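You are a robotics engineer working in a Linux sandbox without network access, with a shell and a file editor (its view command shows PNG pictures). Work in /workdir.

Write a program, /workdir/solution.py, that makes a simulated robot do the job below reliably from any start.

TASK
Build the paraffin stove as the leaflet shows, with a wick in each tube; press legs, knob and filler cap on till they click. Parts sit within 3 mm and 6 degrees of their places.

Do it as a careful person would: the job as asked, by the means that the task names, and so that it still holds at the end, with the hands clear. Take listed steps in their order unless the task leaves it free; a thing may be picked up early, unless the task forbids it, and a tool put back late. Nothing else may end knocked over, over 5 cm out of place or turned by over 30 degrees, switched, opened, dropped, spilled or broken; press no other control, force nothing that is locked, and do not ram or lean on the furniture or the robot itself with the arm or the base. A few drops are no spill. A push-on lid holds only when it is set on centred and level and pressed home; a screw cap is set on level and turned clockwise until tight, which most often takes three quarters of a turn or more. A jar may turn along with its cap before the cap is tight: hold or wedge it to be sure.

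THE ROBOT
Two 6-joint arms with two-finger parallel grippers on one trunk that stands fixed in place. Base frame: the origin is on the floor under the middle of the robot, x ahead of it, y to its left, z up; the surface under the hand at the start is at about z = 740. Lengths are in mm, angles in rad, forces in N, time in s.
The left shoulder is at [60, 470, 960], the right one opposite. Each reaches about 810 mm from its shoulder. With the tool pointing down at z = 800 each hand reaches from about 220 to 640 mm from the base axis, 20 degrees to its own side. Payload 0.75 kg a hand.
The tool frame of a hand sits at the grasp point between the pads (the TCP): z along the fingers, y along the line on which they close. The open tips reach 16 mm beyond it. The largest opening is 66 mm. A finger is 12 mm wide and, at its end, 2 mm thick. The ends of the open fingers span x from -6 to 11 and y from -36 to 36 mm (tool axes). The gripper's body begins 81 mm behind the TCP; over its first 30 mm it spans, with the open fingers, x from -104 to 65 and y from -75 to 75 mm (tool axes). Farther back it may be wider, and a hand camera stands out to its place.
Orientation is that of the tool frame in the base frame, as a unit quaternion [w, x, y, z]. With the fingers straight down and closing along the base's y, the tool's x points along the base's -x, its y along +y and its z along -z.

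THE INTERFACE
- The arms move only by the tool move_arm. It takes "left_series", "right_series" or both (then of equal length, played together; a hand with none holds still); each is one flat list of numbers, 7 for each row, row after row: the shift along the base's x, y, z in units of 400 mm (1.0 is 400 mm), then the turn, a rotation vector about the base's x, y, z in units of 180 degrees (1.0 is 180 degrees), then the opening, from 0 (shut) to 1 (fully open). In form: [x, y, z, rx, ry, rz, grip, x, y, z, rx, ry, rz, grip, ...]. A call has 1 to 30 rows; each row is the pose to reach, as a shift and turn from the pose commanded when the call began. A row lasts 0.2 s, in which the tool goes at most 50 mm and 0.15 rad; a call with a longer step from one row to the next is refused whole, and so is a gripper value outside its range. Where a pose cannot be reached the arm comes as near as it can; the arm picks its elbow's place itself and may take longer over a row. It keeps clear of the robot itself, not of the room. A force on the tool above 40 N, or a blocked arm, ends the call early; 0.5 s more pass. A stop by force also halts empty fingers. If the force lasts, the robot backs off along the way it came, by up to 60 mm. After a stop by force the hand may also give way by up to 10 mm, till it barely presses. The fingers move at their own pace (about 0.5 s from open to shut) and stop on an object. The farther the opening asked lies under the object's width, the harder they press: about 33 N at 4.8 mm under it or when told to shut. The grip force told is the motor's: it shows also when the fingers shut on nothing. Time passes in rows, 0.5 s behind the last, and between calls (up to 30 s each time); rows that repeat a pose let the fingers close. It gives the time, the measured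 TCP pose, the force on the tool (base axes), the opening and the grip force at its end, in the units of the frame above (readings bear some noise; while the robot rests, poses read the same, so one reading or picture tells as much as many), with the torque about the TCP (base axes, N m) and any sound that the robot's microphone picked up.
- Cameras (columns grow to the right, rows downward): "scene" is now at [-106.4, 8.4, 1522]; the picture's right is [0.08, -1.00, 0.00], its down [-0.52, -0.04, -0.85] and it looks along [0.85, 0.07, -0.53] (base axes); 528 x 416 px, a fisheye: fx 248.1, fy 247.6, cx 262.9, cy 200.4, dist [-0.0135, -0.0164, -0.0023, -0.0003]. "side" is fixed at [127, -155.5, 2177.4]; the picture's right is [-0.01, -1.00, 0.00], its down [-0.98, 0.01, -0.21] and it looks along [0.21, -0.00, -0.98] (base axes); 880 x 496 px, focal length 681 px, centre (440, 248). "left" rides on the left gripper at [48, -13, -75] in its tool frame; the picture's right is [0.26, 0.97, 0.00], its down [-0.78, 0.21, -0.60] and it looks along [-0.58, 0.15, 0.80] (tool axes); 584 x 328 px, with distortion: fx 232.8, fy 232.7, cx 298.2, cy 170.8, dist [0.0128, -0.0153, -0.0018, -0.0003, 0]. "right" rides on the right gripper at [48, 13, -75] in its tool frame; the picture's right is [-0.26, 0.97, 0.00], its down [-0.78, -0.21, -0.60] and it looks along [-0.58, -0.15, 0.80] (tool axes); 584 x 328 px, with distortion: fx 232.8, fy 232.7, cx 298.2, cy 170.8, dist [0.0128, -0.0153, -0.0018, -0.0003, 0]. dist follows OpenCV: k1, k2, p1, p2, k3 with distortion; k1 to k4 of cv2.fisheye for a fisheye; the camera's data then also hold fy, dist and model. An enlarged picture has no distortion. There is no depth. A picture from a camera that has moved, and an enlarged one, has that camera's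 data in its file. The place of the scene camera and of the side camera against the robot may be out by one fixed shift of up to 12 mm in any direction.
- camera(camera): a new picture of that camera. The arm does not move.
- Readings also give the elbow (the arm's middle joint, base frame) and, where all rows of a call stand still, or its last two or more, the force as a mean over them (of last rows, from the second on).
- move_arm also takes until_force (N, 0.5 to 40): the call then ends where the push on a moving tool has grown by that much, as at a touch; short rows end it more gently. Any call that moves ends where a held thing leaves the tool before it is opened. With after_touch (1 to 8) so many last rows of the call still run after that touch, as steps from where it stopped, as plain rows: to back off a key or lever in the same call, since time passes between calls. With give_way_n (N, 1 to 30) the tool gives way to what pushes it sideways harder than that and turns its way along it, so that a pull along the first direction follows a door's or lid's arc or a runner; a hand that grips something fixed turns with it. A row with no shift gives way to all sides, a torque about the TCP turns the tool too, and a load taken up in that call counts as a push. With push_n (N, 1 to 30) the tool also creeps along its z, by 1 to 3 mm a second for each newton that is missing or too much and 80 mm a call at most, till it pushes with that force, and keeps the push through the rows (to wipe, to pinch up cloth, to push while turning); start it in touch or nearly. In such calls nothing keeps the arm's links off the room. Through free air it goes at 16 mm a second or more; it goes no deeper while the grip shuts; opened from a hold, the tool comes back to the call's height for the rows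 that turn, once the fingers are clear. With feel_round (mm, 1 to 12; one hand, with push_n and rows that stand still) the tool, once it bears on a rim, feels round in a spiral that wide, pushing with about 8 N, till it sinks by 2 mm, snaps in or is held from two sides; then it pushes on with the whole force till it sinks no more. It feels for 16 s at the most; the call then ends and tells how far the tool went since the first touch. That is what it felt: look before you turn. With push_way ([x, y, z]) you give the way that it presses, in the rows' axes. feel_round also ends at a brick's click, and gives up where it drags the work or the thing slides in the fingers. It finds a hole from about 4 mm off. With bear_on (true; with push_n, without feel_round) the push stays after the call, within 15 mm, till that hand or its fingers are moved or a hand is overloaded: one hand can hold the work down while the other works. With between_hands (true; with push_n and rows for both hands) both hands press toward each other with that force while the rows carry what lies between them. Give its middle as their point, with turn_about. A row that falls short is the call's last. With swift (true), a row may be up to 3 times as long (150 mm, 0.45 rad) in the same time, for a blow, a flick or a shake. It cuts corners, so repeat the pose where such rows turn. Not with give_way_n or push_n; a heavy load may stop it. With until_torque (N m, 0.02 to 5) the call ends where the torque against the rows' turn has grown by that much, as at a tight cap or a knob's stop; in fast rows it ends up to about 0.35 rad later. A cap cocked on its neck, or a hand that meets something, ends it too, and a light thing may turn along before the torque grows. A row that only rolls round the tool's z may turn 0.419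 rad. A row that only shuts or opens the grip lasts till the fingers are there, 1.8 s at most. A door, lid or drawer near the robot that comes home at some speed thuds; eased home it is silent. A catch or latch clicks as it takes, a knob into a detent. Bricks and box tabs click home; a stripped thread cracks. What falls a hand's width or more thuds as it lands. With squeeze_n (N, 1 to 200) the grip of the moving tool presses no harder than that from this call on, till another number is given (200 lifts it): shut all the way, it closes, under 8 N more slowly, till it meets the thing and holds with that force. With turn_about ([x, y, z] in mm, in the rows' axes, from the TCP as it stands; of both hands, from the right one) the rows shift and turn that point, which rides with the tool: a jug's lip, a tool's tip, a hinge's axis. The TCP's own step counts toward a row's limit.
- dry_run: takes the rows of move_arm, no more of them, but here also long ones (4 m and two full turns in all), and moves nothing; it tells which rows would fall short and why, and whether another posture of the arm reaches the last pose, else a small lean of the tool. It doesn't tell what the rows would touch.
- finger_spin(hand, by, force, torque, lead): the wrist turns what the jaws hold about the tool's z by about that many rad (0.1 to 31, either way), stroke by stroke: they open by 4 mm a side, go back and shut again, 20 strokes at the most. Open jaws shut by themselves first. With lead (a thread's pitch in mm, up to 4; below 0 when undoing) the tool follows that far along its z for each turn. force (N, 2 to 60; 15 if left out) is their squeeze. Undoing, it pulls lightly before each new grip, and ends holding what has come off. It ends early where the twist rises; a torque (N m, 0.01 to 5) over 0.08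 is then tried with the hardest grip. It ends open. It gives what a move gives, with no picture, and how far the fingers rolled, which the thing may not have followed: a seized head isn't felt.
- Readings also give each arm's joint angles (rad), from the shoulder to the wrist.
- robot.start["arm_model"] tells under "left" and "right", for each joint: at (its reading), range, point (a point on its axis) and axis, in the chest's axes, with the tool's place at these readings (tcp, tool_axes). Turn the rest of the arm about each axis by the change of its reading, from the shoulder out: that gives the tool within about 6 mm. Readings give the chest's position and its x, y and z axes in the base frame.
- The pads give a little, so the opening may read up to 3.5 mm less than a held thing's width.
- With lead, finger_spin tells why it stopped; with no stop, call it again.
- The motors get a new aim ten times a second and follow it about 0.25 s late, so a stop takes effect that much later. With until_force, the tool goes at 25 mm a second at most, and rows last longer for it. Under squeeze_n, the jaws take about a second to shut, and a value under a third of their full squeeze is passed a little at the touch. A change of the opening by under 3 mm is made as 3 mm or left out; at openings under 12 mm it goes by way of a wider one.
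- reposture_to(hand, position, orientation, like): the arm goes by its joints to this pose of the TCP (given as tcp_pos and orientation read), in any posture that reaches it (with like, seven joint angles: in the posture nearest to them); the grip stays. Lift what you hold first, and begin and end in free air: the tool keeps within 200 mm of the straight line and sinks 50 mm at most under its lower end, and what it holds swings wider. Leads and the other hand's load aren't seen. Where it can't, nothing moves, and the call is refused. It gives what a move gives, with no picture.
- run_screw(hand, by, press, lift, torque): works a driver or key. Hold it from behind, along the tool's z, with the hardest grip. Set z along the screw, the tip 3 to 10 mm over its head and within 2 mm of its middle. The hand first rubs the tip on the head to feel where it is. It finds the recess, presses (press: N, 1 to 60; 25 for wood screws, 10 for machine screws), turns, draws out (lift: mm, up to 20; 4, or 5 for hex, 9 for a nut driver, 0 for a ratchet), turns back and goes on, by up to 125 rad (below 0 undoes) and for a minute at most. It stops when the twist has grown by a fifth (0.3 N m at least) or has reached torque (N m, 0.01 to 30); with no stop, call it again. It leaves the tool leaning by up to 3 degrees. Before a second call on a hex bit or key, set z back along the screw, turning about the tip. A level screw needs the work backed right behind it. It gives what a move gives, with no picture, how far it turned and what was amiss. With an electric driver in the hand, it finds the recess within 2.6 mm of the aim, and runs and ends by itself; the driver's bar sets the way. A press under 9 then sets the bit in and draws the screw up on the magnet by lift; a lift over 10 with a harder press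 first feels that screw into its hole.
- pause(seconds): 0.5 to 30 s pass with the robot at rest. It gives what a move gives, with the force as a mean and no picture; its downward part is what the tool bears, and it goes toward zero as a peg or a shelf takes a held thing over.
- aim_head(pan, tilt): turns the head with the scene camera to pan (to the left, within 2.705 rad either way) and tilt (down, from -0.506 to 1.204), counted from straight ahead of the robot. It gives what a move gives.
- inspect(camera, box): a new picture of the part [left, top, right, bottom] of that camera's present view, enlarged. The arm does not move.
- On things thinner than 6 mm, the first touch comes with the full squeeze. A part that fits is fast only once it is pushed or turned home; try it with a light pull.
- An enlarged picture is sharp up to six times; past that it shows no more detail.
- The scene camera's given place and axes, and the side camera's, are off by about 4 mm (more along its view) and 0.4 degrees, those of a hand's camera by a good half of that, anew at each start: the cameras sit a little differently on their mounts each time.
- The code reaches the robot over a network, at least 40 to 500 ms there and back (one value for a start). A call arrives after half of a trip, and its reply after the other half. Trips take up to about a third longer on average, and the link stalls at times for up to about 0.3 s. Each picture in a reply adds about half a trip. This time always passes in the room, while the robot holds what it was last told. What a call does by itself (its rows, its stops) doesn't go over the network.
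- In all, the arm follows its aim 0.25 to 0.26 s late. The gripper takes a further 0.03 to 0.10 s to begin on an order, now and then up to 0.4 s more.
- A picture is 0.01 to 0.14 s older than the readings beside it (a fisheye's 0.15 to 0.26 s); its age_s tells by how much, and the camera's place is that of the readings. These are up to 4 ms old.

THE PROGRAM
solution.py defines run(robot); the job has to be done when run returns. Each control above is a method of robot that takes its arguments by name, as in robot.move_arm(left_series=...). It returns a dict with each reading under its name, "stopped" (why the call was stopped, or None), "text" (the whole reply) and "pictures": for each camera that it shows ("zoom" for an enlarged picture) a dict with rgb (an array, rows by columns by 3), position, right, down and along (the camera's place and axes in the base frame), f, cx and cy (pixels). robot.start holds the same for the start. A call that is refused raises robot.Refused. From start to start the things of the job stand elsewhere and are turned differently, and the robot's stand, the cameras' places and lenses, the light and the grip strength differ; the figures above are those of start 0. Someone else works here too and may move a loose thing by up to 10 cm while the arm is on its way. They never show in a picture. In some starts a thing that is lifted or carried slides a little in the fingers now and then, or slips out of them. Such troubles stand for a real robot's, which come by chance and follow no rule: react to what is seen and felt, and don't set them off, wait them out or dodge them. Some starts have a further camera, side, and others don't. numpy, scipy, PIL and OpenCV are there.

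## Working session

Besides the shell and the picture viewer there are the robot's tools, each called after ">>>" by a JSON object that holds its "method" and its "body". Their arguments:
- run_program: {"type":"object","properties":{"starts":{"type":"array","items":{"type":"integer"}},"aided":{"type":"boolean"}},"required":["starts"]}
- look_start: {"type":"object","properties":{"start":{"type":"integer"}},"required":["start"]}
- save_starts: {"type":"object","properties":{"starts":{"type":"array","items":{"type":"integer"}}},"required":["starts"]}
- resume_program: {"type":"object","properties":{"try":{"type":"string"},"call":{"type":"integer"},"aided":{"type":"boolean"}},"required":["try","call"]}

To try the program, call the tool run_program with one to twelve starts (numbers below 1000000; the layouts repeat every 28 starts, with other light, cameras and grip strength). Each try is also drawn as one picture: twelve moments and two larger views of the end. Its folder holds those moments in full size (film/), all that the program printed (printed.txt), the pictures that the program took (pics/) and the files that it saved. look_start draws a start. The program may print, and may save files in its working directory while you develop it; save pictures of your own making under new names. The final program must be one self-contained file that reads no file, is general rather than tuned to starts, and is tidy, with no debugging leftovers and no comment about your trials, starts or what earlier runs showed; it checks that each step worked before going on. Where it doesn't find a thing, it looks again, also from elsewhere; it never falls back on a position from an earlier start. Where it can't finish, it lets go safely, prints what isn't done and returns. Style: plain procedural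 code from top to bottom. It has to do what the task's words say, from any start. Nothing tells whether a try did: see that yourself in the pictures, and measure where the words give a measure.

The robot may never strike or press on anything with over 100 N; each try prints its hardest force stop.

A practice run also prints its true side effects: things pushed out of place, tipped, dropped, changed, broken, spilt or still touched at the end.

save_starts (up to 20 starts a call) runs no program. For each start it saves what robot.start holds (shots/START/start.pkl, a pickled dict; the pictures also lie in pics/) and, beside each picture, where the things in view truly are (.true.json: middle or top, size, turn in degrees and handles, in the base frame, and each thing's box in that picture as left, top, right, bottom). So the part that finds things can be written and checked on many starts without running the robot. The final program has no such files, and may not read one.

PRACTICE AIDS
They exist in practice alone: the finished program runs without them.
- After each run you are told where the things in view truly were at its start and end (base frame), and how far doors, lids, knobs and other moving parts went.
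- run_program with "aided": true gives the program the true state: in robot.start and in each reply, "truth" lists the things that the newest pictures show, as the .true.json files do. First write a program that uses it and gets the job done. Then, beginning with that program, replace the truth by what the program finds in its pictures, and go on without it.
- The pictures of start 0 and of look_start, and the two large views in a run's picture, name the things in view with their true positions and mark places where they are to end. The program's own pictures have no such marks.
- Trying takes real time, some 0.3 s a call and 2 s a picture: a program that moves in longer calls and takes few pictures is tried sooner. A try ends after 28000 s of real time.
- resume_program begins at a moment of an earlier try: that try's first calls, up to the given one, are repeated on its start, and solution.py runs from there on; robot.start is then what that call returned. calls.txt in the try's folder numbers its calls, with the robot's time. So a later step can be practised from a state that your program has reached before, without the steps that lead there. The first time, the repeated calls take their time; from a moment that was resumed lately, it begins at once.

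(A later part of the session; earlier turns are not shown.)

```bash
cd /workdir && cat src/d_motion.py src/e_calib.py
```

```text
# ---------------------------------------------------------------- moving

def settle_reading(arm, q, T, turn_noise, joint_noise=20.):
    """Joint angles that agree best with the angles q and the tool pose T (noise in mrad)."""
    weight = np.array([10.] * 3 + [1000 / turn_noise] * 3)
    A = np.vstack([jacobian(arm, q) * weight[:, None], np.eye(6) * 1000 / joint_noise])
    best = q
    for _ in range(2):
        miss = np.r_[gap(T, links(arm, best)[2]) * weight, (q - best) * 1000 / joint_noise]
        best = best + np.linalg.lstsq(A, miss, rcond=None)[0]
    return best


def read_pose(reply, side):
    T = shift(reply[side + '_tcp_pos'])
    T[:3, :3] = Rotation.from_quat(np.roll(reply[side + '_orientation'], -1)).as_matrix()
    return T


def take(reply):
    """Notes what a reply tells about the arms."""
    for arm in WORLD.arms:
        q = np.array(reply[arm.side + '_joint angles'])[JOINTS] * arm.signs
        arm.q = settle_reading(arm, q, read_pose(reply, arm.side), 1.1, 0.6)
        arm.width = float(reply[arm.side + '_grip_width'])
    return listen(reply)


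def listen(reply):
    """A click tells that the press-on part in work is fast; from then on it must not be pulled."""
    heard = ' '.join(line for line in reply.get('text', '').splitlines() if line.startswith('heard'))
    if WORLD.current and WORLD.current.shape.craft.press and ('snap' in heard or 'click' in heard):
        WORLD.current.fast = True
    return reply


def make_arm(side, start):
    hand = 1 if side == 'left' else -1
    told = start['arm_model'][side]
    tool = shift(start[side + '_tcp_pos'])
    tool[:3, :3] = Rotation.from_matrix(np.transpose(told['tool_axes'])).as_matrix()
    mount = inv(tool) @ picture_pose(start['pictures'][side])
    arm = Record(side=side, signs=np.array([-hand, 1, 1, -hand, 1, -hand]), base=np.eye(4), offset=np.zeros(6),
                 shoulder=np.array(told['point'][1]) + np.round(start['chest position']), given_mount=mount,
                 mount=mount, width=66., grip=1., load=None, bearing=False, calibrated=False, retreat=None,
                 rest=np.array([-0.1 * hand, -0.5, 1.9, 0, 1.2, 0]))
    arm.q = np.array(told['at'])[JOINTS] * arm.signs
    arm.aim = arm.q
    arm.drag = np.array([[0, 0, 3.5, 0], [-2, -21, 4, 16], [-2, -5, 5, 5], [0, 0, 5, 1], [0, -2, 5, 0], [0, 0, 6, 0]], float)
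    arm.drag_cover = np.array([np.diag(np.square(s)) for s in
                               ([2, 0, 2, 0], [3, 9, 3, 5], [3, 4, 3, 3], [2, 3, 4, 2], [2, 3, 2, 2], [2, 0, 4, 0])], float)
    return arm


def other(arm):
    return WORLD.arms[arm is WORLD.arms[0]]


def drag_terms(arm, q, way):
    """A joint rests off its aim by a sag and, along the way it came, by friction; both grow with its load."""
    _, fore, tool = links(arm, q + 1e-4 * np.eye(7, 6, -1))
    height = 0.8 * fore[:, 2, 3] + 0.9 * carry(tool, -HAND * UP)[:, 2] + 0.6 * carry(tool, -120 * UP)[:, 2]
    load = (height[0] - height[1:]) * 1e4 / [1, 900, 450, 48, 48, 1]
    return np.stack([np.ones(6), load, way, way * np.abs(load)], 1)


def strain_for(arm, q, point, force):
    """How far the aims must lead for the point (tool frame) to push with this force."""
    return jacobian(arm, q, point)[:3].T @ force / 1000 / STIFFNESS


def aim_for(arm, q, way=np.zeros(6)):
    aim = q + (drag_terms(arm, q, way) * arm.drag).sum(1) / 1000
    if arm.load and arm.bearing:
        aim += strain_for(arm, q, carry(arm.load.hold, arm.load.shape.middle), arm.load.shape.craft.weight * UP)
    return aim


def learn_drag(arm, before, goal, way):
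    """Corrects sag and friction by where the joints came to rest."""
    terms, miss = drag_terms(arm, goal, way), (goal - arm.q) * 1000
    wander = 0.05 + min(3, 6 * np.abs(goal - before).max())
    for j in np.nonzero(np.abs(way) > 0.99)[0]:
        cover = arm.drag_cover[j] + np.diag([wander, 0, wander, 0])
        gain = cover @ terms[j] / (terms[j] @ cover @ terms[j] + (1, 2, 2, 40, 12, 40)[j])
        arm.drag[j] += gain * np.clip(miss[j], -12, 12)
        arm.drag[j, 2:] = np.maximum(arm.drag[j, 2:], 0)
        arm.drag_cover[j] = cover - np.outer(gain, terms[j] @ cover)


def reposture(arm, aim):
    T = links(arm, aim)[2]
    like = np.insert(aim * arm.signs, 2, 0.)
    reply = take(WORLD.robot.reposture_to(hand=arm.side, position=T[:3, 3].tolist(), like=like.tolist(),
                                          orientation=np.roll(Rotation.from_matrix(T[:3, :3]).as_quat(), 1).tolist()))
    arm.aim = None if reply['stopped'] else aim
    return reply


def play(arm, aims, **options):
    """Sends joint aims as rows. After a stop the last commanded pose is unknown and is first set anew."""
    if arm.aim is None:
        reposture(arm, aim_for(arm, arm.q))
    if arm.aim is None:
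        raise Trouble(f'the {arm.side} arm is held fast')
    start = links(arm, arm.aim)[2]
    way = gap(links(arm, aims[0])[2], start)
    aims = list(np.linspace(arm.aim, aims[0], int(max(norm(way[:3]) / 35, norm(way[3:]) / 0.11)) + 2)[1:-1]) + list(aims)
    rows = [np.r_[gap(T, start) / ([400] * 3 + [np.pi] * 3), arm.grip] for T in links(arm, np.array(aims))[2]]
    reply = take(WORLD.robot.move_arm(**{arm.side + '_series': np.ravel(rows).tolist()}, **options))
    arm.aim = None if reply['stopped'] or 'out of reach' in reply['text'] else aims[-1]
    check_load(arm)
    return reply


def check_load(arm):
    if arm.load and arm.width < 0.6:
        lose(arm.load, 'has slipped out of the fingers')


def lose(thing, how):
    thing.last = carry(pose_of(thing), thing.shape.middle)
    if thing.arm:
        thing.arm.load, thing.tumbled = None, True
    else:
        thing.not_at.append(thing.last)
    thing.pose, thing.arm, thing.examined = None, None, False
    raise Trouble(f'the {thing.name} {how}')


def straight(A, B, steps):
    way = gap(B, A)
    return np.array([twist(way * (i + 1) / steps, A[:3, 3]) @ A for i in range(steps)])


def glide(arm, goal, pace=18., free=True):
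    """Moves the tool straight to the goal, so many mm a row, and makes up for the joints' friction."""
    before, here = arm.q, tool_pose(arm)
    way = gap(goal, here)
    steps = int(np.clip(max(norm(way[:3]) / pace, norm(way[3:]) / 0.07) + 1, 1, 25))
    path = solve(arm, straight(here, goal, steps))
    moves = np.diff(np.vstack([before, path]), axis=0)
    if np.abs(moves).max() > 0.3 or not reachable(path, -0.08).all():
        raise Trouble(f'the {arm.side} arm cannot follow the way')
    ways = np.clip(moves * steps / 0.0007, -1, 1)
    aims = [aim_for(arm, q, w) for q, w in zip(path, ways)]
    reply = play(arm, aims + [aims[-1], aim_for(arm, path[-1])])
    if free and not reply['stopped']:
        learn_drag(arm, before, path[-1], ways[-1])
    return reply


def go(arm, goal, within, point=PAD, free=True):
    """Moves straight till the point, given in the tool frame, is where it should be; its height matters less."""
    stops = 0
    for _ in range(5 if free else 3):
        miss = gap(goal, tool_pose(arm), point)
        if norm(miss[:3] * [1, 1, 0.5]) < within and norm(miss[3:]) < 0.015 * within or stops > 1:
            break
        stops += bool(glide(arm, goal, free=free)['stopped'])
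    return norm(gap(goal, tool_pose(arm), point)[:3])


def set_grip(arm, width):
    """Opens the fingers to so many mm; 0 shuts them hard."""
    arm.grip = float(np.clip(width / 66, 0, 1))
    play(arm, [aim_for(arm, arm.q)] * 5)
    return arm.width


def open_wide(arm):
    if arm.grip < 1 and clearance(arm, arm.q, room(), width=66) > 5:
        set_grip(arm, 66)


def withdraw(arm):
    """Takes the hand straight back out of a tight spot."""
    goal, arm.retreat = arm.retreat, None
    if goal is not None:
        glide(arm, goal, 10, free=False)


def clearance(arm, q, solids, load=None, width=None, alone=False):
    """The least distance of the arm and its load from the room, its own base and the other arm."""
    centres, radii = arm_balls(arm, q, width, load)
    keep = np.arange(len(radii)) != len(FINGERS) + len(GRIPPER) + 17
    centres, radii = centres[..., keep, :], radii[keep]
    least = (distance(centres, solids) - radii).min(-1)
    hand = slice(len(FINGERS) + len(GRIPPER) + 2)
    least = np.minimum(least, (norm(centres[..., hand, :2] - arm.shoulder[:2]) - radii[hand]).min(-1) - 70)
    least = np.minimum(least, np.minimum(720 - np.abs(centres[..., 1]).max(-1), centres[..., hand, 0].min(-1) - 60))
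    return least if alone else np.minimum(least, apart(arm, centres, radii) - 20)


def apart(arm, centres, radii, their_q=None):
    theirs, their_radii = arm_balls(other(arm), other(arm).q if their_q is None else their_q)
    squares = (centres ** 2).sum(-1)[..., None] + (theirs ** 2).sum(-1) - 2 * centres @ theirs.T
    return (np.sqrt(np.maximum(squares, 0)) - their_radii - radii[:, None]).min((-1, -2))


def load_of(arm):
    return carry(arm.load.hold, arm.load.shape.beads) if arm.load else None


def detours(arm, ends, count):
    """Random postures above the two ends of a way, and above its middle."""
    moves = shift(RNG.uniform([-90, -60, 20], [30, 60, 240], (count, 3)))
    raised = [solve(arm, moves @ tool_pose(arm, q), np.sign(q[4] + arm.offset[4])) for q in ends]
    between = ends[0] + RNG.uniform(-0.2, 1.2, (2 * count, 1)).clip(0, 1) * (ends[1] - ends[0])
    between += RNG.normal(size=(2 * count, 6)) * RNG.uniform(0, 0.5, (2 * count, 1))
    between[:, 1] -= RNG.uniform(0.05, 0.9, 2 * count)
    postures = np.vstack(raised + [between])
    return postures[reachable(postures)]


def route(arm, goal):
    """Postures that lead to the goal well clear of everything: straight there, or by one or two detours."""
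    solids, load = room(arm.load), load_of(arm)
    ends = np.array([arm.q, goal])
    spare = clearance(arm, ends, solids, load) - 3
    lever = np.array([600, 650, 450, 150, 250, 100])

    def lowest(path):
        centres, radii = arm_balls(arm, path, load=load)
        return (centres[..., 2] - radii)[:, radii < 40].min(-1)

    def roomy(path):
        growth = 0.15 * norm((path[:, None] - ends) * lever)
        return ((lowest(path) > np.minimum(WORLD.board.pose[2, 3] + 115, (lowest(ends) - 3 + growth).min(1)))
                & (clearance(arm, path, solids, load) > np.minimum(wanted, (spare + growth).min(1))))

    def clear(a, b):
        path = np.linspace(a, b, int(norm((b - a) * lever) / 25) + 3)
        return roomy(path[1::4]).all() and roomy(path).all()

    for wanted in (35, 35, 22) if arm.calibrated else (70, 70, 55):
        if clear(*ends):
            return [goal]
        vias = detours(arm, ends, 40)
        outs, ins = [], []
        for via in sorted(vias[roomy(vias)], key=lambda q: norm((q - ends) * lever).sum()):
            out, back = clear(ends[0], via), clear(via, goal)
            if out and back:
                return [via, goal]
            outs, ins = outs + [via] * bool(out), ins + [via] * bool(back)
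        pairs = [(a, b) for a in outs for b in ins]
        for i in RNG.permutation(len(pairs))[:80]:
            if clear(*pairs[i]):
                return [*pairs[i], goal]
    return None


def travel(arm, goal):
    """Takes the arm to a posture by its joints; the other arm makes way if need be."""
    corners = route(arm, goal)
    if corners is None and not other(arm).load and norm(other(arm).q - other(arm).rest) > 0.3:
        park(other(arm), insist=False)
        corners = route(arm, goal)
    if corners is None:
        raise Trouble(f'the {arm.side} arm finds no clear way')
    for corner in corners:
        hops = int(np.abs((corner - arm.q) * [1, 1, 1, .6, .8, .4]).max() / 0.9) + 1
        for q in np.linspace(arm.q, corner, hops + 1)[1:]:
            hop(arm, q)


def hop(arm, q, splits=2):
    """One move by the joints. In a stretched arm friction alone can pass for a force, so there it is tried again."""
    for _ in range(3):
        try:
            reposture(arm, aim_for(arm, q, 0.8 * np.clip((q - arm.q) / 0.02, -1, 1)))
        except WORLD.robot.Refused:
            if not splits:
                raise Trouble(f'the {arm.side} arm refuses its way')
            hop(arm, (arm.q + q) / 2, splits - 1)
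            return hop(arm, q, splits - 1)
        check_load(arm)
        if np.abs(arm.q - q).max() < 0.12:
            return
        if stretch(arm.q) < 550:
            break
    raise Trouble(f'the {arm.side} arm was held up')


def steady(arm):
    """Takes the strain off the joints, so that they stop creeping."""
    play(arm, [aim_for(arm, arm.q)] * 2)


def park(arm, insist=True):
    if norm(arm.q - arm.rest) > 0.15 and (insist or route(arm, arm.rest)):
        travel(arm, arm.rest)


def heading(azimuth, tilt, roll=0.):
    """Axes whose z leans from straight down towards the azimuth."""
    return spin(2, azimuth) @ spin(1, np.pi - np.asarray(tilt)) @ spin(2, roll)


def lookouts(arm, target, reach, tilts, azimuths=(-np.pi, np.pi), count=1500, spare=35):
    """Free postures in which the hand's camera looks at the target from the given distances and directions."""
    turn = heading(RNG.uniform(*azimuths, count), RNG.uniform(*tilts, count), RNG.uniform(-np.pi, np.pi, count))
    cameras = shift(target) @ turn @ shift(0, 0, -RNG.uniform(*reach, count)) @ spin(0, -0.25)
    q = np.vstack([solve(arm, cameras @ inv(arm.mount), bend) for bend in (1, -1)])
    q = q[reachable(q, 0.05) & (np.abs(q[:, 3]) < 2.0)][:400]
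    return q[clearance(arm, q, room(arm.load), load_of(arm)) > spare] if len(q) else q


# ---------------------------------------------------------------- calibration

FINGER_EDGES = [[(9.8, 33, 16), (-0.9, 33, 16)], [(-0.9, 33, 16), (-19.4, 38.2, -35)], [(8.5, 37.6, 15), (19.4, 58.4, -37)]]
OPEN_FINGERS = model([tube(0, 1, 0, 1)], lines=np.vstack([FINGER_EDGES, np.multiply(FINGER_EDGES, [1, -1, 1])]))


def find_mount(arm, pic):
    """How the camera sits on the hand, by the outline of the open fingers."""
    tool = tool_pose(arm, pic.q)
    pic.doubt = 0.
    seen = fit(OPEN_FINGERS, tool, slack([1.7, 1.7, 3], 0.2, camera_pose(pic)[:3, 3], tool[:3, :3]), [pic], None)
    pic.doubt = 0.4
    arm.mount_slack = np.array([0.3] * 3 + [0.15 * DEG] * 3) if seen.score > 0.5 else np.array([2.] * 3 + [0.2 * DEG] * 3)
    arm.mount = arm.mount_guess = inv(seen.pose) @ camera_pose(pic) if seen.score > 0.5 else arm.mount
    return seen


def adjust():
    """Fits the arms' bases, joint zeros and camera mounts, and the tank's place, to all views of the tank."""
    arm_slack = np.r_[[5.] * 3, [0.5 * DEG] * 3, np.array([1, 1, 1, 2.5, 2.5, 2.5]) * DEG]
    first, before = WORLD.tank_guess, WORLD.tank.pose

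    def misses(x):
        for arm, y in zip(WORLD.arms, x[4:].reshape(2, 18)):
            y = y * np.r_[arm_slack, arm.mount_slack]
            arm.base, arm.offset = twist(y[:6], arm.shoulder), y[6:12]
            arm.mount = arm.mount_guess @ twist(y[12:])
        WORLD.tank.pose = twist(np.r_[x[:3] * 15, 0, 0, x[3] * 5 * DEG], first[:3, 3]) @ first
        out = [v.weight @ gap(tool_pose(v.arm, v.q) @ v.arm.mount @ v.tank, WORLD.tank.pose, TANK.middle)
               for v in WORLD.views]
        return np.concatenate([r / (1 + (r @ r) / 60) ** 0.25 for r in out] + [x])

    WORLD.errors = least_squares(misses, WORLD.errors, max_nfev=12).x
    misfit = norm(misses(WORLD.errors)[:6 * len(WORLD.views)].reshape(-1, 6))
    change = WORLD.tank.pose @ inv(before)
    WORLD.scene_fix = change @ WORLD.scene_fix
    for thing in WORLD.things:
        if thing.pose is not None and thing is not WORLD.tank:
            thing.pose = change @ thing.pose
    return misfit


def note_view(pic, seen):
    camera, pivot = camera_pose(pic), carry(seen.pose, TANK.middle)
    floor = spread(slack(0.15, 0.08) + slack(0.1, 0.04, camera[:3, 3]), pivot)
    weight = inv(np.linalg.cholesky(seen.cover + floor @ floor.T))
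    WORLD.views.append(Record(arm=pic.arm, q=pic.q, tank=inv(camera) @ seen.pose, weight=weight))


def calibrate(arm):
    """Looks at the tank from many postures and learns where the hand truly is."""
    tank = WORLD.tank
    lever = np.array([2, 2, 2, 1, 1.5, 0.6])
    taken, blind = [], 0
    for _ in range(16):
        target = carry(tank.pose, [0, 0, 105])
        options = lookouts(arm, target, (190, 300), (15 * DEG, 62 * DEG), spare=75 if len(taken) < 3 else 45)
        if not len(options):
            continue
        novelty = np.min([norm((options - q) * lever) for q in taken], 0) if taken else 0
        travel(arm, options[np.argmax(novelty - 0.35 * norm((options - arm.q) * lever))])
        steady(arm)
        doubt = 1 / (1 + len(taken))
        pic = zoom(arm, target, 90 + 30 * doubt)
        wrist = carry(tool_pose(arm), -HAND * UP)
        pic.doubt = 0.
        seen = fit(TANK, tank.pose, slack(2 + 7 * doubt, 1 + doubt) + slack(0, 2.3 * doubt, wrist), [pic], screens(tank))
        if seen.score > 0.42 and seen.count > 120:
            taken.append(arm.q)
            note_view(pic, seen)
            misfit, blind = adjust(), -1
        blind += 1
        if len(taken) == 9 or blind == 3:
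            break
    if len(taken) < 6 or blind == 3 or np.median(misfit[-len(taken):]) > 5:
        raise Trouble(f'the {arm.side} arm could not be calibrated')
    arm.calibrated = True
```

```bash
cd /workdir && cat src/f_find.py
```

```text
# ---------------------------------------------------------------- finding things

BOARD_TOP = 752.
UPRIGHT = [np.eye(4)]
PARTS = (('wick rack', WICK_RACK), ('leg rack', LEG_RACK), ('pot stand', STAND), ('wind shield', SHIELD),
         ('outer sleeve', OUTER), ('inner sleeve', INNER), ('flame spreader', SPREADER), ('filler cap', CAP), ('knob', KNOB))


def add_thing(name, shape, pose=None):
    WORLD.things.append(Record(name=name, shape=shape, pose=pose, last=None, not_at=[], arm=None, hold=None, failures=0,
                               detours=0, examined=False, fast=False, tumbled=shape is KNOB))
    return WORLD.things[-1]


def stances(shape):
    """The ways in which a part can rest on a level surface: upright, on its head and on its side."""
    over = shift(0, 0, shape.height) @ spin(0, np.pi)
    side = shift(-shape.height / 2, 0, shape.radius) @ spin(1, np.pi / 2)
    lying = [spin(2, a) @ side for a in np.arange(0, np.pi, np.clip(4 / shape.height, 0.1, 0.4))]
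    return UPRIGHT + [over] + (lying if shape.height > 0.8 * shape.radius else [])


def sweep(shape, stance, pic, area, others, most):
    """Likely places of the model in the area (x0, x1, y0, y1), standing as in the given pose."""
    cell = max(0.1 * (camera_pose(pic)[2, 3] - stance[2, 3]), 35)
    found = []
    for x in np.arange(area[0] + cell / 2, area[1] + cell / 2, cell):
        for y in np.arange(area[2] + cell / 2, area[3] + cell / 2, cell):
            T = shift(x, y, 0) @ stance
            if not in_frame(pic, pixels(pic, carry(T, shape.middle)), -20):
                continue
            s = sightings(shape, T, pic, others)
            if len(s.uv) < 10:
                continue
            blur, stride = (3 if shape.radius * s.scale > 20 else 1.5), len(s.uv) // 90 + 1
            steps = np.arange(-cell / 2, cell / 2, blur / s.scale)
            moves = np.dstack(np.meshgrid(steps, steps)).reshape(-1, 2)
            uv = s.uv[::stride] + np.tensordot(moves, s.J[::stride, :, :2], (-1, -1))
            merit = edge_score(pic, uv, s.normals[::stride], blur).mean(-1) * len(s.uv) / (len(s.uv) + 15)
            if shape.colour:
                inside = pixels(pic, carry(T, core(shape))) + (moves @ s.J[:, :, :2].mean(0).T)[:, None]
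                merit += 2 * tint(shape, pic, inside).mean(-1)
            found += [(merit[i], shift(*moves[i], 0) @ T, pic) for i in np.argsort(-merit)[:20]]
    return distinct(found, shape, most)


def distinct(found, shape, most):
    best, spacing = [], max(10, 0.3 * shape.radius)
    for entry in sorted(found, key=lambda f: -f[0]):
        if len(best) < most and all(norm(carry(entry[1] - b[1], shape.middle)) > spacing for b in best):
            best.append(entry)
    return best


def judge(shape, seen):
    """A fit's worth by its edges and its colour."""
    inside = carry(seen.pose, core(shape))
    colour = np.mean([np.sort(tint(shape, s.pic, pixels(s.pic, inside)))[3:].mean() for s in seen.seen])
    return seen.score * seen.count / (seen.count + 8) + min(3 * colour, colour)


def vacant(points, thing):
    """Which points lie outside all other things, where a part could be."""
    free = distance(points, room(thing, WORLD.board)) > -1
    for t in WORLD.things:
        if t.pose is not None and not t.arm and t.shape in (TANK, INNER, OUTER, SHIELD) and t is not thing:
            p = carry(inv(t.pose), points)
            free &= (norm(p[..., :2]) > min(t.shape.radius, 105)) | (p[..., 2] > t.shape.height)
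    return free


def grounded(shape, seen):
    """A fit's pose, slid along the line of sight till the part just rests on the board or the table."""
    ray = unit(camera_pose(seen.seen[0].pic)[:3, 3] - carry(seen.pose, shape.middle))
    moves = np.outer(np.arange(-8, 12, 0.5), ray)
    floor = pack([(BOARD, WORLD.board.pose), (TABLE, WORLD.table.pose)])
    first = np.argmax(distance(carry(seen.pose, shape.beads) + moves[:, None], floor).min(1) > -0.2)
    return shift(moves[first]) @ seen.pose if first else seen.pose


def resting_ways(thing):
    """How the thing may stand or lie on the board, and by how many degrees it may be tilted and turned from that."""
    if thing.shape in (WICK_RACK, LEG_RACK):
        return UPRIGHT, 0.1, 2.
    if thing.shape is STAND:
        return [shift(0, 0, 12) @ spin(2, a * DEG) for a in range(-60, 60, 15)], 0.5 if thing.last is None else 5., 5.
    tumbled = thing.tumbled or thing.shape in SLENDER or len(thing.not_at) > 1
    return [shift(0, 0, -3) @ way for way in (stances(thing.shape) if tumbled else UPRIGHT)], 12., 12.


def search(thing, tiles, least, shunned=()):
    """Looks for the thing within the tiles (picture, area), and notes its place if a fit is worth that much."""
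    shape, others, best = thing.shape, screens(thing), None
    ways, tilt, yaw = resting_ways(thing)
    floor = WORLD.board.pose.copy()
    floor[:2, 3] = 0

    def possible(T):
        middle = carry(T, shape.middle)
        return vacant(middle, thing) and all(norm(middle - p) > 12 for p in shunned)

    found = [entry for pic, area in tiles for way in ways for entry in sweep(shape, floor @ way, pic, area, others, 4)]
    for _, T, pic in distinct([f for f in found if possible(f[1])], shape, 5):
        seen = fit(shape, T, slack([5, 5, 4], [tilt, tilt, yaw]), [pic], others)
        if seen.count and judge(shape, seen) > least and possible(seen.pose):
            least, best = judge(shape, seen), seen
    if best:
        thing.pose = best.pose if shape in (WICK_RACK, LEG_RACK, STAND) else grounded(shape, best)
        stock(thing)
    return best is not None


def stock(thing):
    """Adds what comes with a thing: the wicks or legs in a rack, the battens under the pot stand."""
    for rack, name, shape, holes in (WICK_RACK, 'wick', WICK, WICK_HOLES), (LEG_RACK, 'leg', LEG, LEG_HOLES):
        for x, y in holes if thing.shape is rack else ():
            add_thing(name, shape, thing.pose @ shift(x, y, 0))
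    if thing.shape is STAND and thing.last is None:
        add_thing('battens', BATTENS, thing.pose)


def work_area(x0=-270, x1=240, y0=-510, y1=420):
    x, y = WORLD.board.pose[:2, 3]
    return x + x0, x + x1, y + y0, y + y1


def overview():
    """Enlarged pictures from the scene camera that together cover the work area."""
    tiles = []
    for x0, x1 in (-270, -50), (-50, 240):
        for y0, y1 in (-510, -200), (-200, 110), (110, 420):
            area = work_area(x0, x1, y0, y1)
            corners = [[x, y, WORLD.board.pose[2, 3] + z] for x in area[:2] for y in area[2:] for z in (0, 60)]
            tiles.append((zoom(None, corners, 30), area))
    return tiles


def stove():
    """The tank with all that sits on it, as one model in the tank's frame."""
    solids, rings, sides, wires = [], [], [], []
    for part in WORLD.built:
        shape, T = part.shape, inv(WORLD.tank.pose) @ part.pose

        def at(z):
            return carry(T, z * UP)

        solids += [(T @ S, half, inner) for S, half, inner in shape.solids]
        rings += [(r, at(z)[2], *carry(T, [x, y, z])[:2]) for r, z, x, y in shape.rings]
        sides += [(r, at(low)[2], at(high)[2], *carry(T, [x, y, high])[:2]) for r, low, high, x, y in shape.sides]
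        wires += [(r, at(z)[2], *at(z)[:2]) for r, z, _, _ in shape.wires]
    return model(solids, rings, sides, TANK.lines, wires)


def move_stove(pose):
    change = pose @ inv(WORLD.tank.pose)
    for part in WORLD.built:
        part.pose = change @ part.pose


def find_stove():
    """Finds the tank and what sits on it by the scene camera, anywhere on the board."""
    shape, level, others = stove(), WORLD.tank.pose[2, 3], pack([(CART, np.eye(4))])
    pic = zoom(None, [[x, y, level] for x in (330, 680) for y in (-330, 330)], 10)
    fits = []
    for _, T, _ in sweep(shape, shift(0, 0, level), pic, (345, 680, -320, 320), others, 3):
        close = zoom(None, carry(T, shape.middle), 140)
        close.doubt = 0.1 if WORLD.doubtful else close.doubt
        doubt = slack([6, 6, 0.1 if WORLD.doubtful else 3], [0.3, 0.3, 5])
        fits += [fit(shape, T @ spin(2, turn * DEG), doubt, [close], others) for turn in range(-45, 46, 15)]
        seen = max(fits, key=lambda s: s.score)
        if seen.score > 0.45:
            WORLD.doubtful = False
            return move_stove(swing(seen.pose[:3, 2], UP, carry(seen.pose, shape.middle)) @ seen.pose)
    raise Trouble('the tank was not found')


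def survey():
    """Notes where the board, the racks and the parts are, as far as the scene camera can see them."""
    tiles = overview()
    WORLD.board.pose = fit(BOARD, WORLD.board.pose, slack([8, 8, 0.1], [0.01, 0.01, 1]), [pic for pic, _ in tiles],
                           screens()).pose
    for thing in [t for t in WORLD.things if t.pose is None]:
        search(thing, tiles, 0.35, thing.not_at)


def visible(points, pic, camera, others):
    ahead = carry(inv(camera), points)[:, 2] > 40
    return ahead & in_frame(pic, pixels(pic, points, camera), 15) & ~blocked(points, camera[:3, 3], others)


def scout(thing):
    """Searches with the hands' cameras: first where the scene camera cannot see, and where the thing last was."""
    x0, x1, y0, y1 = work_area(x1=200)
    spots = np.array([(x, y, WORLD.board.pose[2, 3] + 8) for x in np.arange(x0 + 30, x1, 18) for y in np.arange(y0, y1, 18)])
    others = screens(thing)
    spots = spots[vacant(spots, thing) & (distance(spots, others) > 6)]
    weights = np.where(blocked(spots, camera_pose(WORLD.scene)[:3, 3], others), 1, 0.03)
    weights *= np.where(spots[:, 0] < WORLD.tank.pose[0, 3] + 70, 1, 0.1)
    if thing.last is not None:
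        weights += np.exp(-norm(spots[:, :2] - thing.last[:2]) / 60)
    for _ in range(12):
        options = []
        for target in RNG.choice(spots, 10, p=weights / weights.sum()):
            for arm in [a for a in WORLD.arms if not a.load]:
                for q in lookouts(arm, target, (230, 340), (0, 40 * DEG), count=150, spare=60)[:3]:
                    camera = tool_pose(arm, q) @ arm.mount
                    shown = visible(spots, arm.whole, camera, others) & (norm(spots - target) < 170)
                    options.append((weights[shown].sum(), arm, q, shown))
        if not options:
            continue
        _, arm, q, shown = max(options, key=lambda o: o[0])
        travel(arm, q)
        open_wide(arm)
        low, high = spots[shown].min(0) - 9, spots[shown].max(0) + 9
        pic = zoom(arm, spots[shown], 20 + thing.shape.radius / 2)
        if search(thing, [(pic, (low[0], high[0], low[1], high[1]))], 0.42):
            return
        weights[shown] *= 0.02
    raise Trouble(f'the {thing.name} was not found')


def find_missing():
    """Looks for whatever is missing: by the scene camera with the arms out of its view, then by the hands'."""
    if WORLD.doubtful or any(t.pose is None for t in WORLD.things):
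        for arm in WORLD.arms:
            park(arm, insist=False)
        if WORLD.doubtful:
            find_stove()
        survey()
    for thing in [t for t in WORLD.things if t.pose is None]:
        scout(thing)


def begin(robot):
    """Raises both arms out of the view and takes stock of the table."""
    WORLD.robot = robot
    WORLD.arms = [make_arm(side, robot.start) for side in ('left', 'right')]
    for arm in WORLD.arms:
        arm.whole = develop(robot.start['pictures'][arm.side], arm)
        find_mount(arm, arm.whole)
    for arm in WORLD.arms:
        hop(arm, np.r_[arm.q[0], arm.rest[1:3], arm.q[3:]])
        hop(arm, arm.rest)
    take(robot.aim_head(pan=0., tilt=0.9))
    WORLD.scene = photograph(None)
    WORLD.tank = add_thing('tank', TANK, shift(0, 0, BOARD_TOP))
    WORLD.built = [WORLD.tank]
    find_stove()
    WORLD.board, WORLD.table = add_thing('board', BOARD, WORLD.tank.pose), add_thing('table', TABLE, WORLD.tank.pose)
    for name, shape in PARTS:
        add_thing(name, shape)
    survey()
```

```bash
cd /workdir && cat src/g_plan.py
```

```text
# ---------------------------------------------------------------- planning grips

def craft(shape, spots, tilts, lift, start, hovers, entry, weight, short=0., aside=0., press=False, symmetry=24):
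    """How a part is handled. Spots (azimuth, radius, height, thickness) are where the pads may hold it and tilts how
    far the tool may lean there, the best first. It is lifted by lift and brought to start mm over its seat, from
    aside where the burner is in the way. It is watched at the hovers, engages at entry and is let go at short.
    What may lie flat has further grips with the very fingertips, and the knob one by its ends."""
    options = [(spot, tilt, roll, 0) for spot in spots for tilt in tilts for roll in (0, 180)]
    if shape in SLENDER + (KNOB,):
        options += [(spots[0], tilt, roll, 4) for tilt in (50, 65, 75, 90, 105, 120) for roll in (0, 180)]
    if shape is KNOB:
        options += [((0, 0, 12, 24), 90, roll, 1) for roll in (90, 270)]
    poses = np.array([spin(2, a * DEG) @ shift(0, r, h) @ heading(0, tilt * DEG, roll * DEG) @ shift(-PAD - back * UP)
                      for (a, r, h, _), tilt, roll, back in options])
    widths = np.array([option[0][3] for option in options])
    merit = np.array([-abs(abs(tilt) - tilts[0]) / 20 - (spot[2] != spots[0][2]) - back for spot, tilt, _, back in options])
    opening = min(max(widths[0] + 13, widths.max() + 10), 66)
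    balls = np.vstack([FINGERS + np.outer(np.sign(FINGERS[:, 1]), [0, opening / 2, 0, 0]), GRIPPER])
    free = (distance(carry(poses, balls[:, :3]), pack([(shape, np.eye(4))])) - balls[:, 3]).min(-1) > 2
    shape.craft = Record(grips=poses[free], merit=merit[free], widths=widths[free], opening=opening, lift=lift,
                         start=start, hovers=hovers, entry=entry, weight=weight, short=short, aside=aside, press=press,
                         turns=spin(2, np.arange(symmetry) * 2 * np.pi / symmetry))


LEANS = (0, 15, -15, 28, -28, 40, -40, 50, -50, 60, -60)
craft(KNOB, [(0, 0, 14, 19)], (45, 0, 15, 30, 55, 65, 75, 85, 95, 135), 50, 45, [24], 14, 0.1, press=True)
craft(CAP, [(0, 0, h, 29) for h in (11, 14)], (20, 0, 10, 30, 40, 50, 60, 70, 135), 50, 23, [21], 11.5, 0.3, aside=35, press=True)
craft(WICK, [(0, 0, 73, 8)], (60, 20, 30, 40, 50, 70, 80), 60, 101, [76], 66, 0.05, short=10)
craft(INNER, [(0, 0, 66, 56)], (50, 20, 30, 40, 60, 70, 80), 50, 53, [28], 9, 0.6)
craft(OUTER, [(0, 48.6, h, 2) for h in (79, 83)], LEANS, 50, 102, [100, 20], 6, 1.1)
craft(SHIELD, [(0, 69.2, h, 2) for h in (81, 85)], LEANS, 50, 107, [105, 20], 6, 1.6)
craft(SPREADER, [(0, 0, 21, 14)], (30, 0, 15, 40, 50, 60, 70), 50, 43, [18], 8, 0.8)
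craft(LEG, [(0, 0, 161, 10), (0, 0, 175.5, 7.5)], (60, 30, 40, 50, 70, 80, 90), 70, 54, [32], 22, 1., press=True)
craft(STAND, [(a, 78, 3, 44) for a in range(0, 120, 8)], LEANS, 50, 42, [20], 11, 4., symmetry=3)


def pick_stroke(grasp, craft):
    """Tool poses from the first look to the lifted part."""
    return np.stack([grasp @ shift(0, 0, -70), grasp @ shift(0, 0, -25), grasp, shift(craft.lift / 2 * UP) @ grasp,
                     shift(craft.lift * UP) @ grasp], -3)


def place_stroke(seat, grips, craft):
    """Tool poses from above the seat to where the empty hand is clear again."""
    seated = seat @ craft.turns @ grips[:, None]
    start = craft.start * UP + craft.aside * unit((seat - WORLD.tank.pose)[:3, 3] * [1, 1, 0])
    low = shift(craft.short * UP) @ seated
    return np.stack([shift(start) @ seated, shift(min(craft.hovers[0], craft.short + 50) * UP) @ seated,
                     low, low @ shift(0, 0, -20), low @ shift(0, 0, -55)], -3)


def rate(arm, strokes, solids, opening, needs, ease=0.04, alone=True):
    """Joint angles for the strokes, with either bend of the wrist, and how roomy and easy each is."""
    q = np.stack([solve(arm, strokes, bend) for bend in (1, -1)], -3)
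    merit = np.full(q.shape[:-2], -np.inf)
    able = reachable(q, ease).all(-1) & (np.abs(np.diff(q, axis=-2)).max((-1, -2)) < 0.9)
    good = q[able]
    if len(good):
        spare = np.full(len(good), 8.)
        for i in 2, 0, 4, 1, 3:
            left = spare > -1.5
            if left.any():
                room_left = clearance(arm, good[left, i], solids, width=opening, alone=alone) - needs[i]
                spare[left] = np.minimum(spare[left], room_left)
        strain = (np.maximum(stretch(good) - 555, 0) / 8 + 10 * np.maximum(0.55 - np.abs(good[..., 4]), 0)
                  + 2 * np.maximum(np.abs(good[..., 3]) - 1.3, 0)).max(-1)
        roominess = np.interp(spare, [-1.5, 0, 1, 3, 8], [-12, -7, -4.5, -2.2, 0.3])
        merit[able] = np.where(spare > -1.5, roominess - strain, -np.inf)
    return q.reshape(len(strokes), -1, 5, 6), merit.reshape(len(strokes), -1)


def rate_places(arm, thing, seat, grips):
    craft, held = thing.shape.craft, thing.arm is arm
    return rate(arm, place_stroke(seat, grips, craft), room(thing), craft.opening - 3,
                np.array([12, 4, 3, 3, 12]) - 1.5 * held, -0.02 if held else 0.04)


def plan_place(thing, seat):
    """The best postures for bringing a held part to the seat, or None."""
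    places, merit = rate_places(thing.arm, thing, seat, inv(thing.hold)[None])
    merit = merit[0] - 0.8 * norm(places[0, :, 0, 3:] - thing.arm.q[3:])
    return Record(merit=merit.max(), postures=places[0, merit.argmax()]) if merit.max() > -np.inf else None


def plan_transfer(thing, seat):
    """The best hand, grip and postures for picking the part up on its way to the seat, or None."""
    craft, best = thing.shape.craft, None
    lying = thing.shape in SLENDER and thing.pose[2, 2] < 0.5
    strokes = pick_stroke(pose_of(thing) @ craft.turns @ craft.grips[:, None], craft)
    for arm in [a for a in WORLD.arms if a is not thing.arm]:
        picks, pick_merit = rate(arm, strokes, room(thing), craft.opening, (12, 4, 0 if lying else 1, 3, 10),
                                 alone=thing.arm is None)
        pads, lenses = carry(strokes[:, :, 2], PAD), carry(strokes[:, :, 1], arm.mount[:3, 3])
        view = distance(np.linspace(0.88 * pads + 0.12 * lenses, lenses, 14), screens(thing)).min(0)
        pick_merit -= np.repeat(np.interp(view, [3, 12], [7, 0]), 2, 1)
        usable = np.nonzero(pick_merit.max(1) > -np.inf)[0]
        if not len(usable):
            continue
        places, place_merit = rate_places(arm, thing, seat, craft.grips[usable])
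        swirl = norm(picks[usable, :, None, 4, 3:] - places[:, None, :, 0, 3:])
        merit = pick_merit[usable, :, None] + place_merit[:, None] + craft.merit[usable, None, None] - 0.8 * swirl
        merit += (arm is WORLD.worker) + RNG.normal(0, min(0.7 * thing.failures, 2), merit.shape)
        g, i, _ = np.unravel_index(merit.argmax(), merit.shape)
        if merit.max() > (best.merit if best else -np.inf):
            best = Record(merit=merit.max(), thing=thing, arm=arm, grip=craft.grips[usable[g]],
                          width=craft.widths[usable[g]], pick=picks[usable[g], i])
    return best


def free_places(thing):
    """Poses in which the part could rest on the board, clear of everything else."""
    shape, others = thing.shape, room(thing, WORLD.board, WORLD.table)
    ways = stances(shape)
    ways = ways[2:] if shape in SLENDER else [ways[0]] * len(ways) + ways[2:] * (shape in (KNOB, CAP))
    for _ in range(400):
        place = shift(RNG.uniform(-190, 120), RNG.uniform(-360, 360), 0) @ ways[RNG.integers(len(ways))]
        beads = carry(place, shape.beads)
        on_board = (beads[:, :2] > [-200, -370]).all() and (beads[:, :2] < [130, 370]).all()
        if on_board and distance(carry(WORLD.board.pose, beads), others).min() > 22:
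            yield WORLD.board.pose @ place


def onward_merit(thing, place, seat):
    """How well the part could be taken from that place to its seat."""
    pose, arm = thing.pose, thing.arm
    thing.pose, thing.arm = place, None
    plan = plan_transfer(thing, seat)
    thing.pose, thing.arm = pose, arm
    return plan.merit if plan else -45 + 5 * place[2, 2]


def plan_stopover(thing, seat):
    """The best of some places on the board where the part can be set down for a better grip, or None."""
    best, count = None, 0
    for place in free_places(thing):
        plan = plan_place(thing, place) if thing.arm else plan_transfer(thing, place)
        if plan:
            plan.place = place
            plan.total = plan.merit + (0 if seat is None else onward_merit(thing, place, seat))
            best, count = plan if best is None or plan.total > best.total else best, count + 1
            if best.total > -6 - 1.5 * count:
                break
    return best


def place_in_air():
    return shift(RNG.uniform([280, -120, 1020], [420, 120, 1090])) @ spin(2, RNG.uniform(0, 2 * np.pi))


def plan_offer(thing):
    """The best way to pick the part up for handing it over, or None."""
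    return max(filter(None, (plan_transfer(thing, place_in_air()) for _ in range(4))), key=lambda p: p.merit, default=None)


def plan_meeting(thing, seat):
    """The posture in which the held part is best offered to the other hand."""
    giver, now, options = thing.arm, thing.arm.q, []
    for _ in range(12):
        there = plan_place(thing, place_in_air())
        if there:
            giver.q = there.postures[2]
            onward = plan_transfer(thing, seat)
            giver.q = now
            options += [(there.merit + onward.merit, there.postures[2])] if onward else []
    if not options:
        raise Trouble(f'the {thing.name} cannot be handed over')
    return max(options, key=lambda option: option[0])[1]
```

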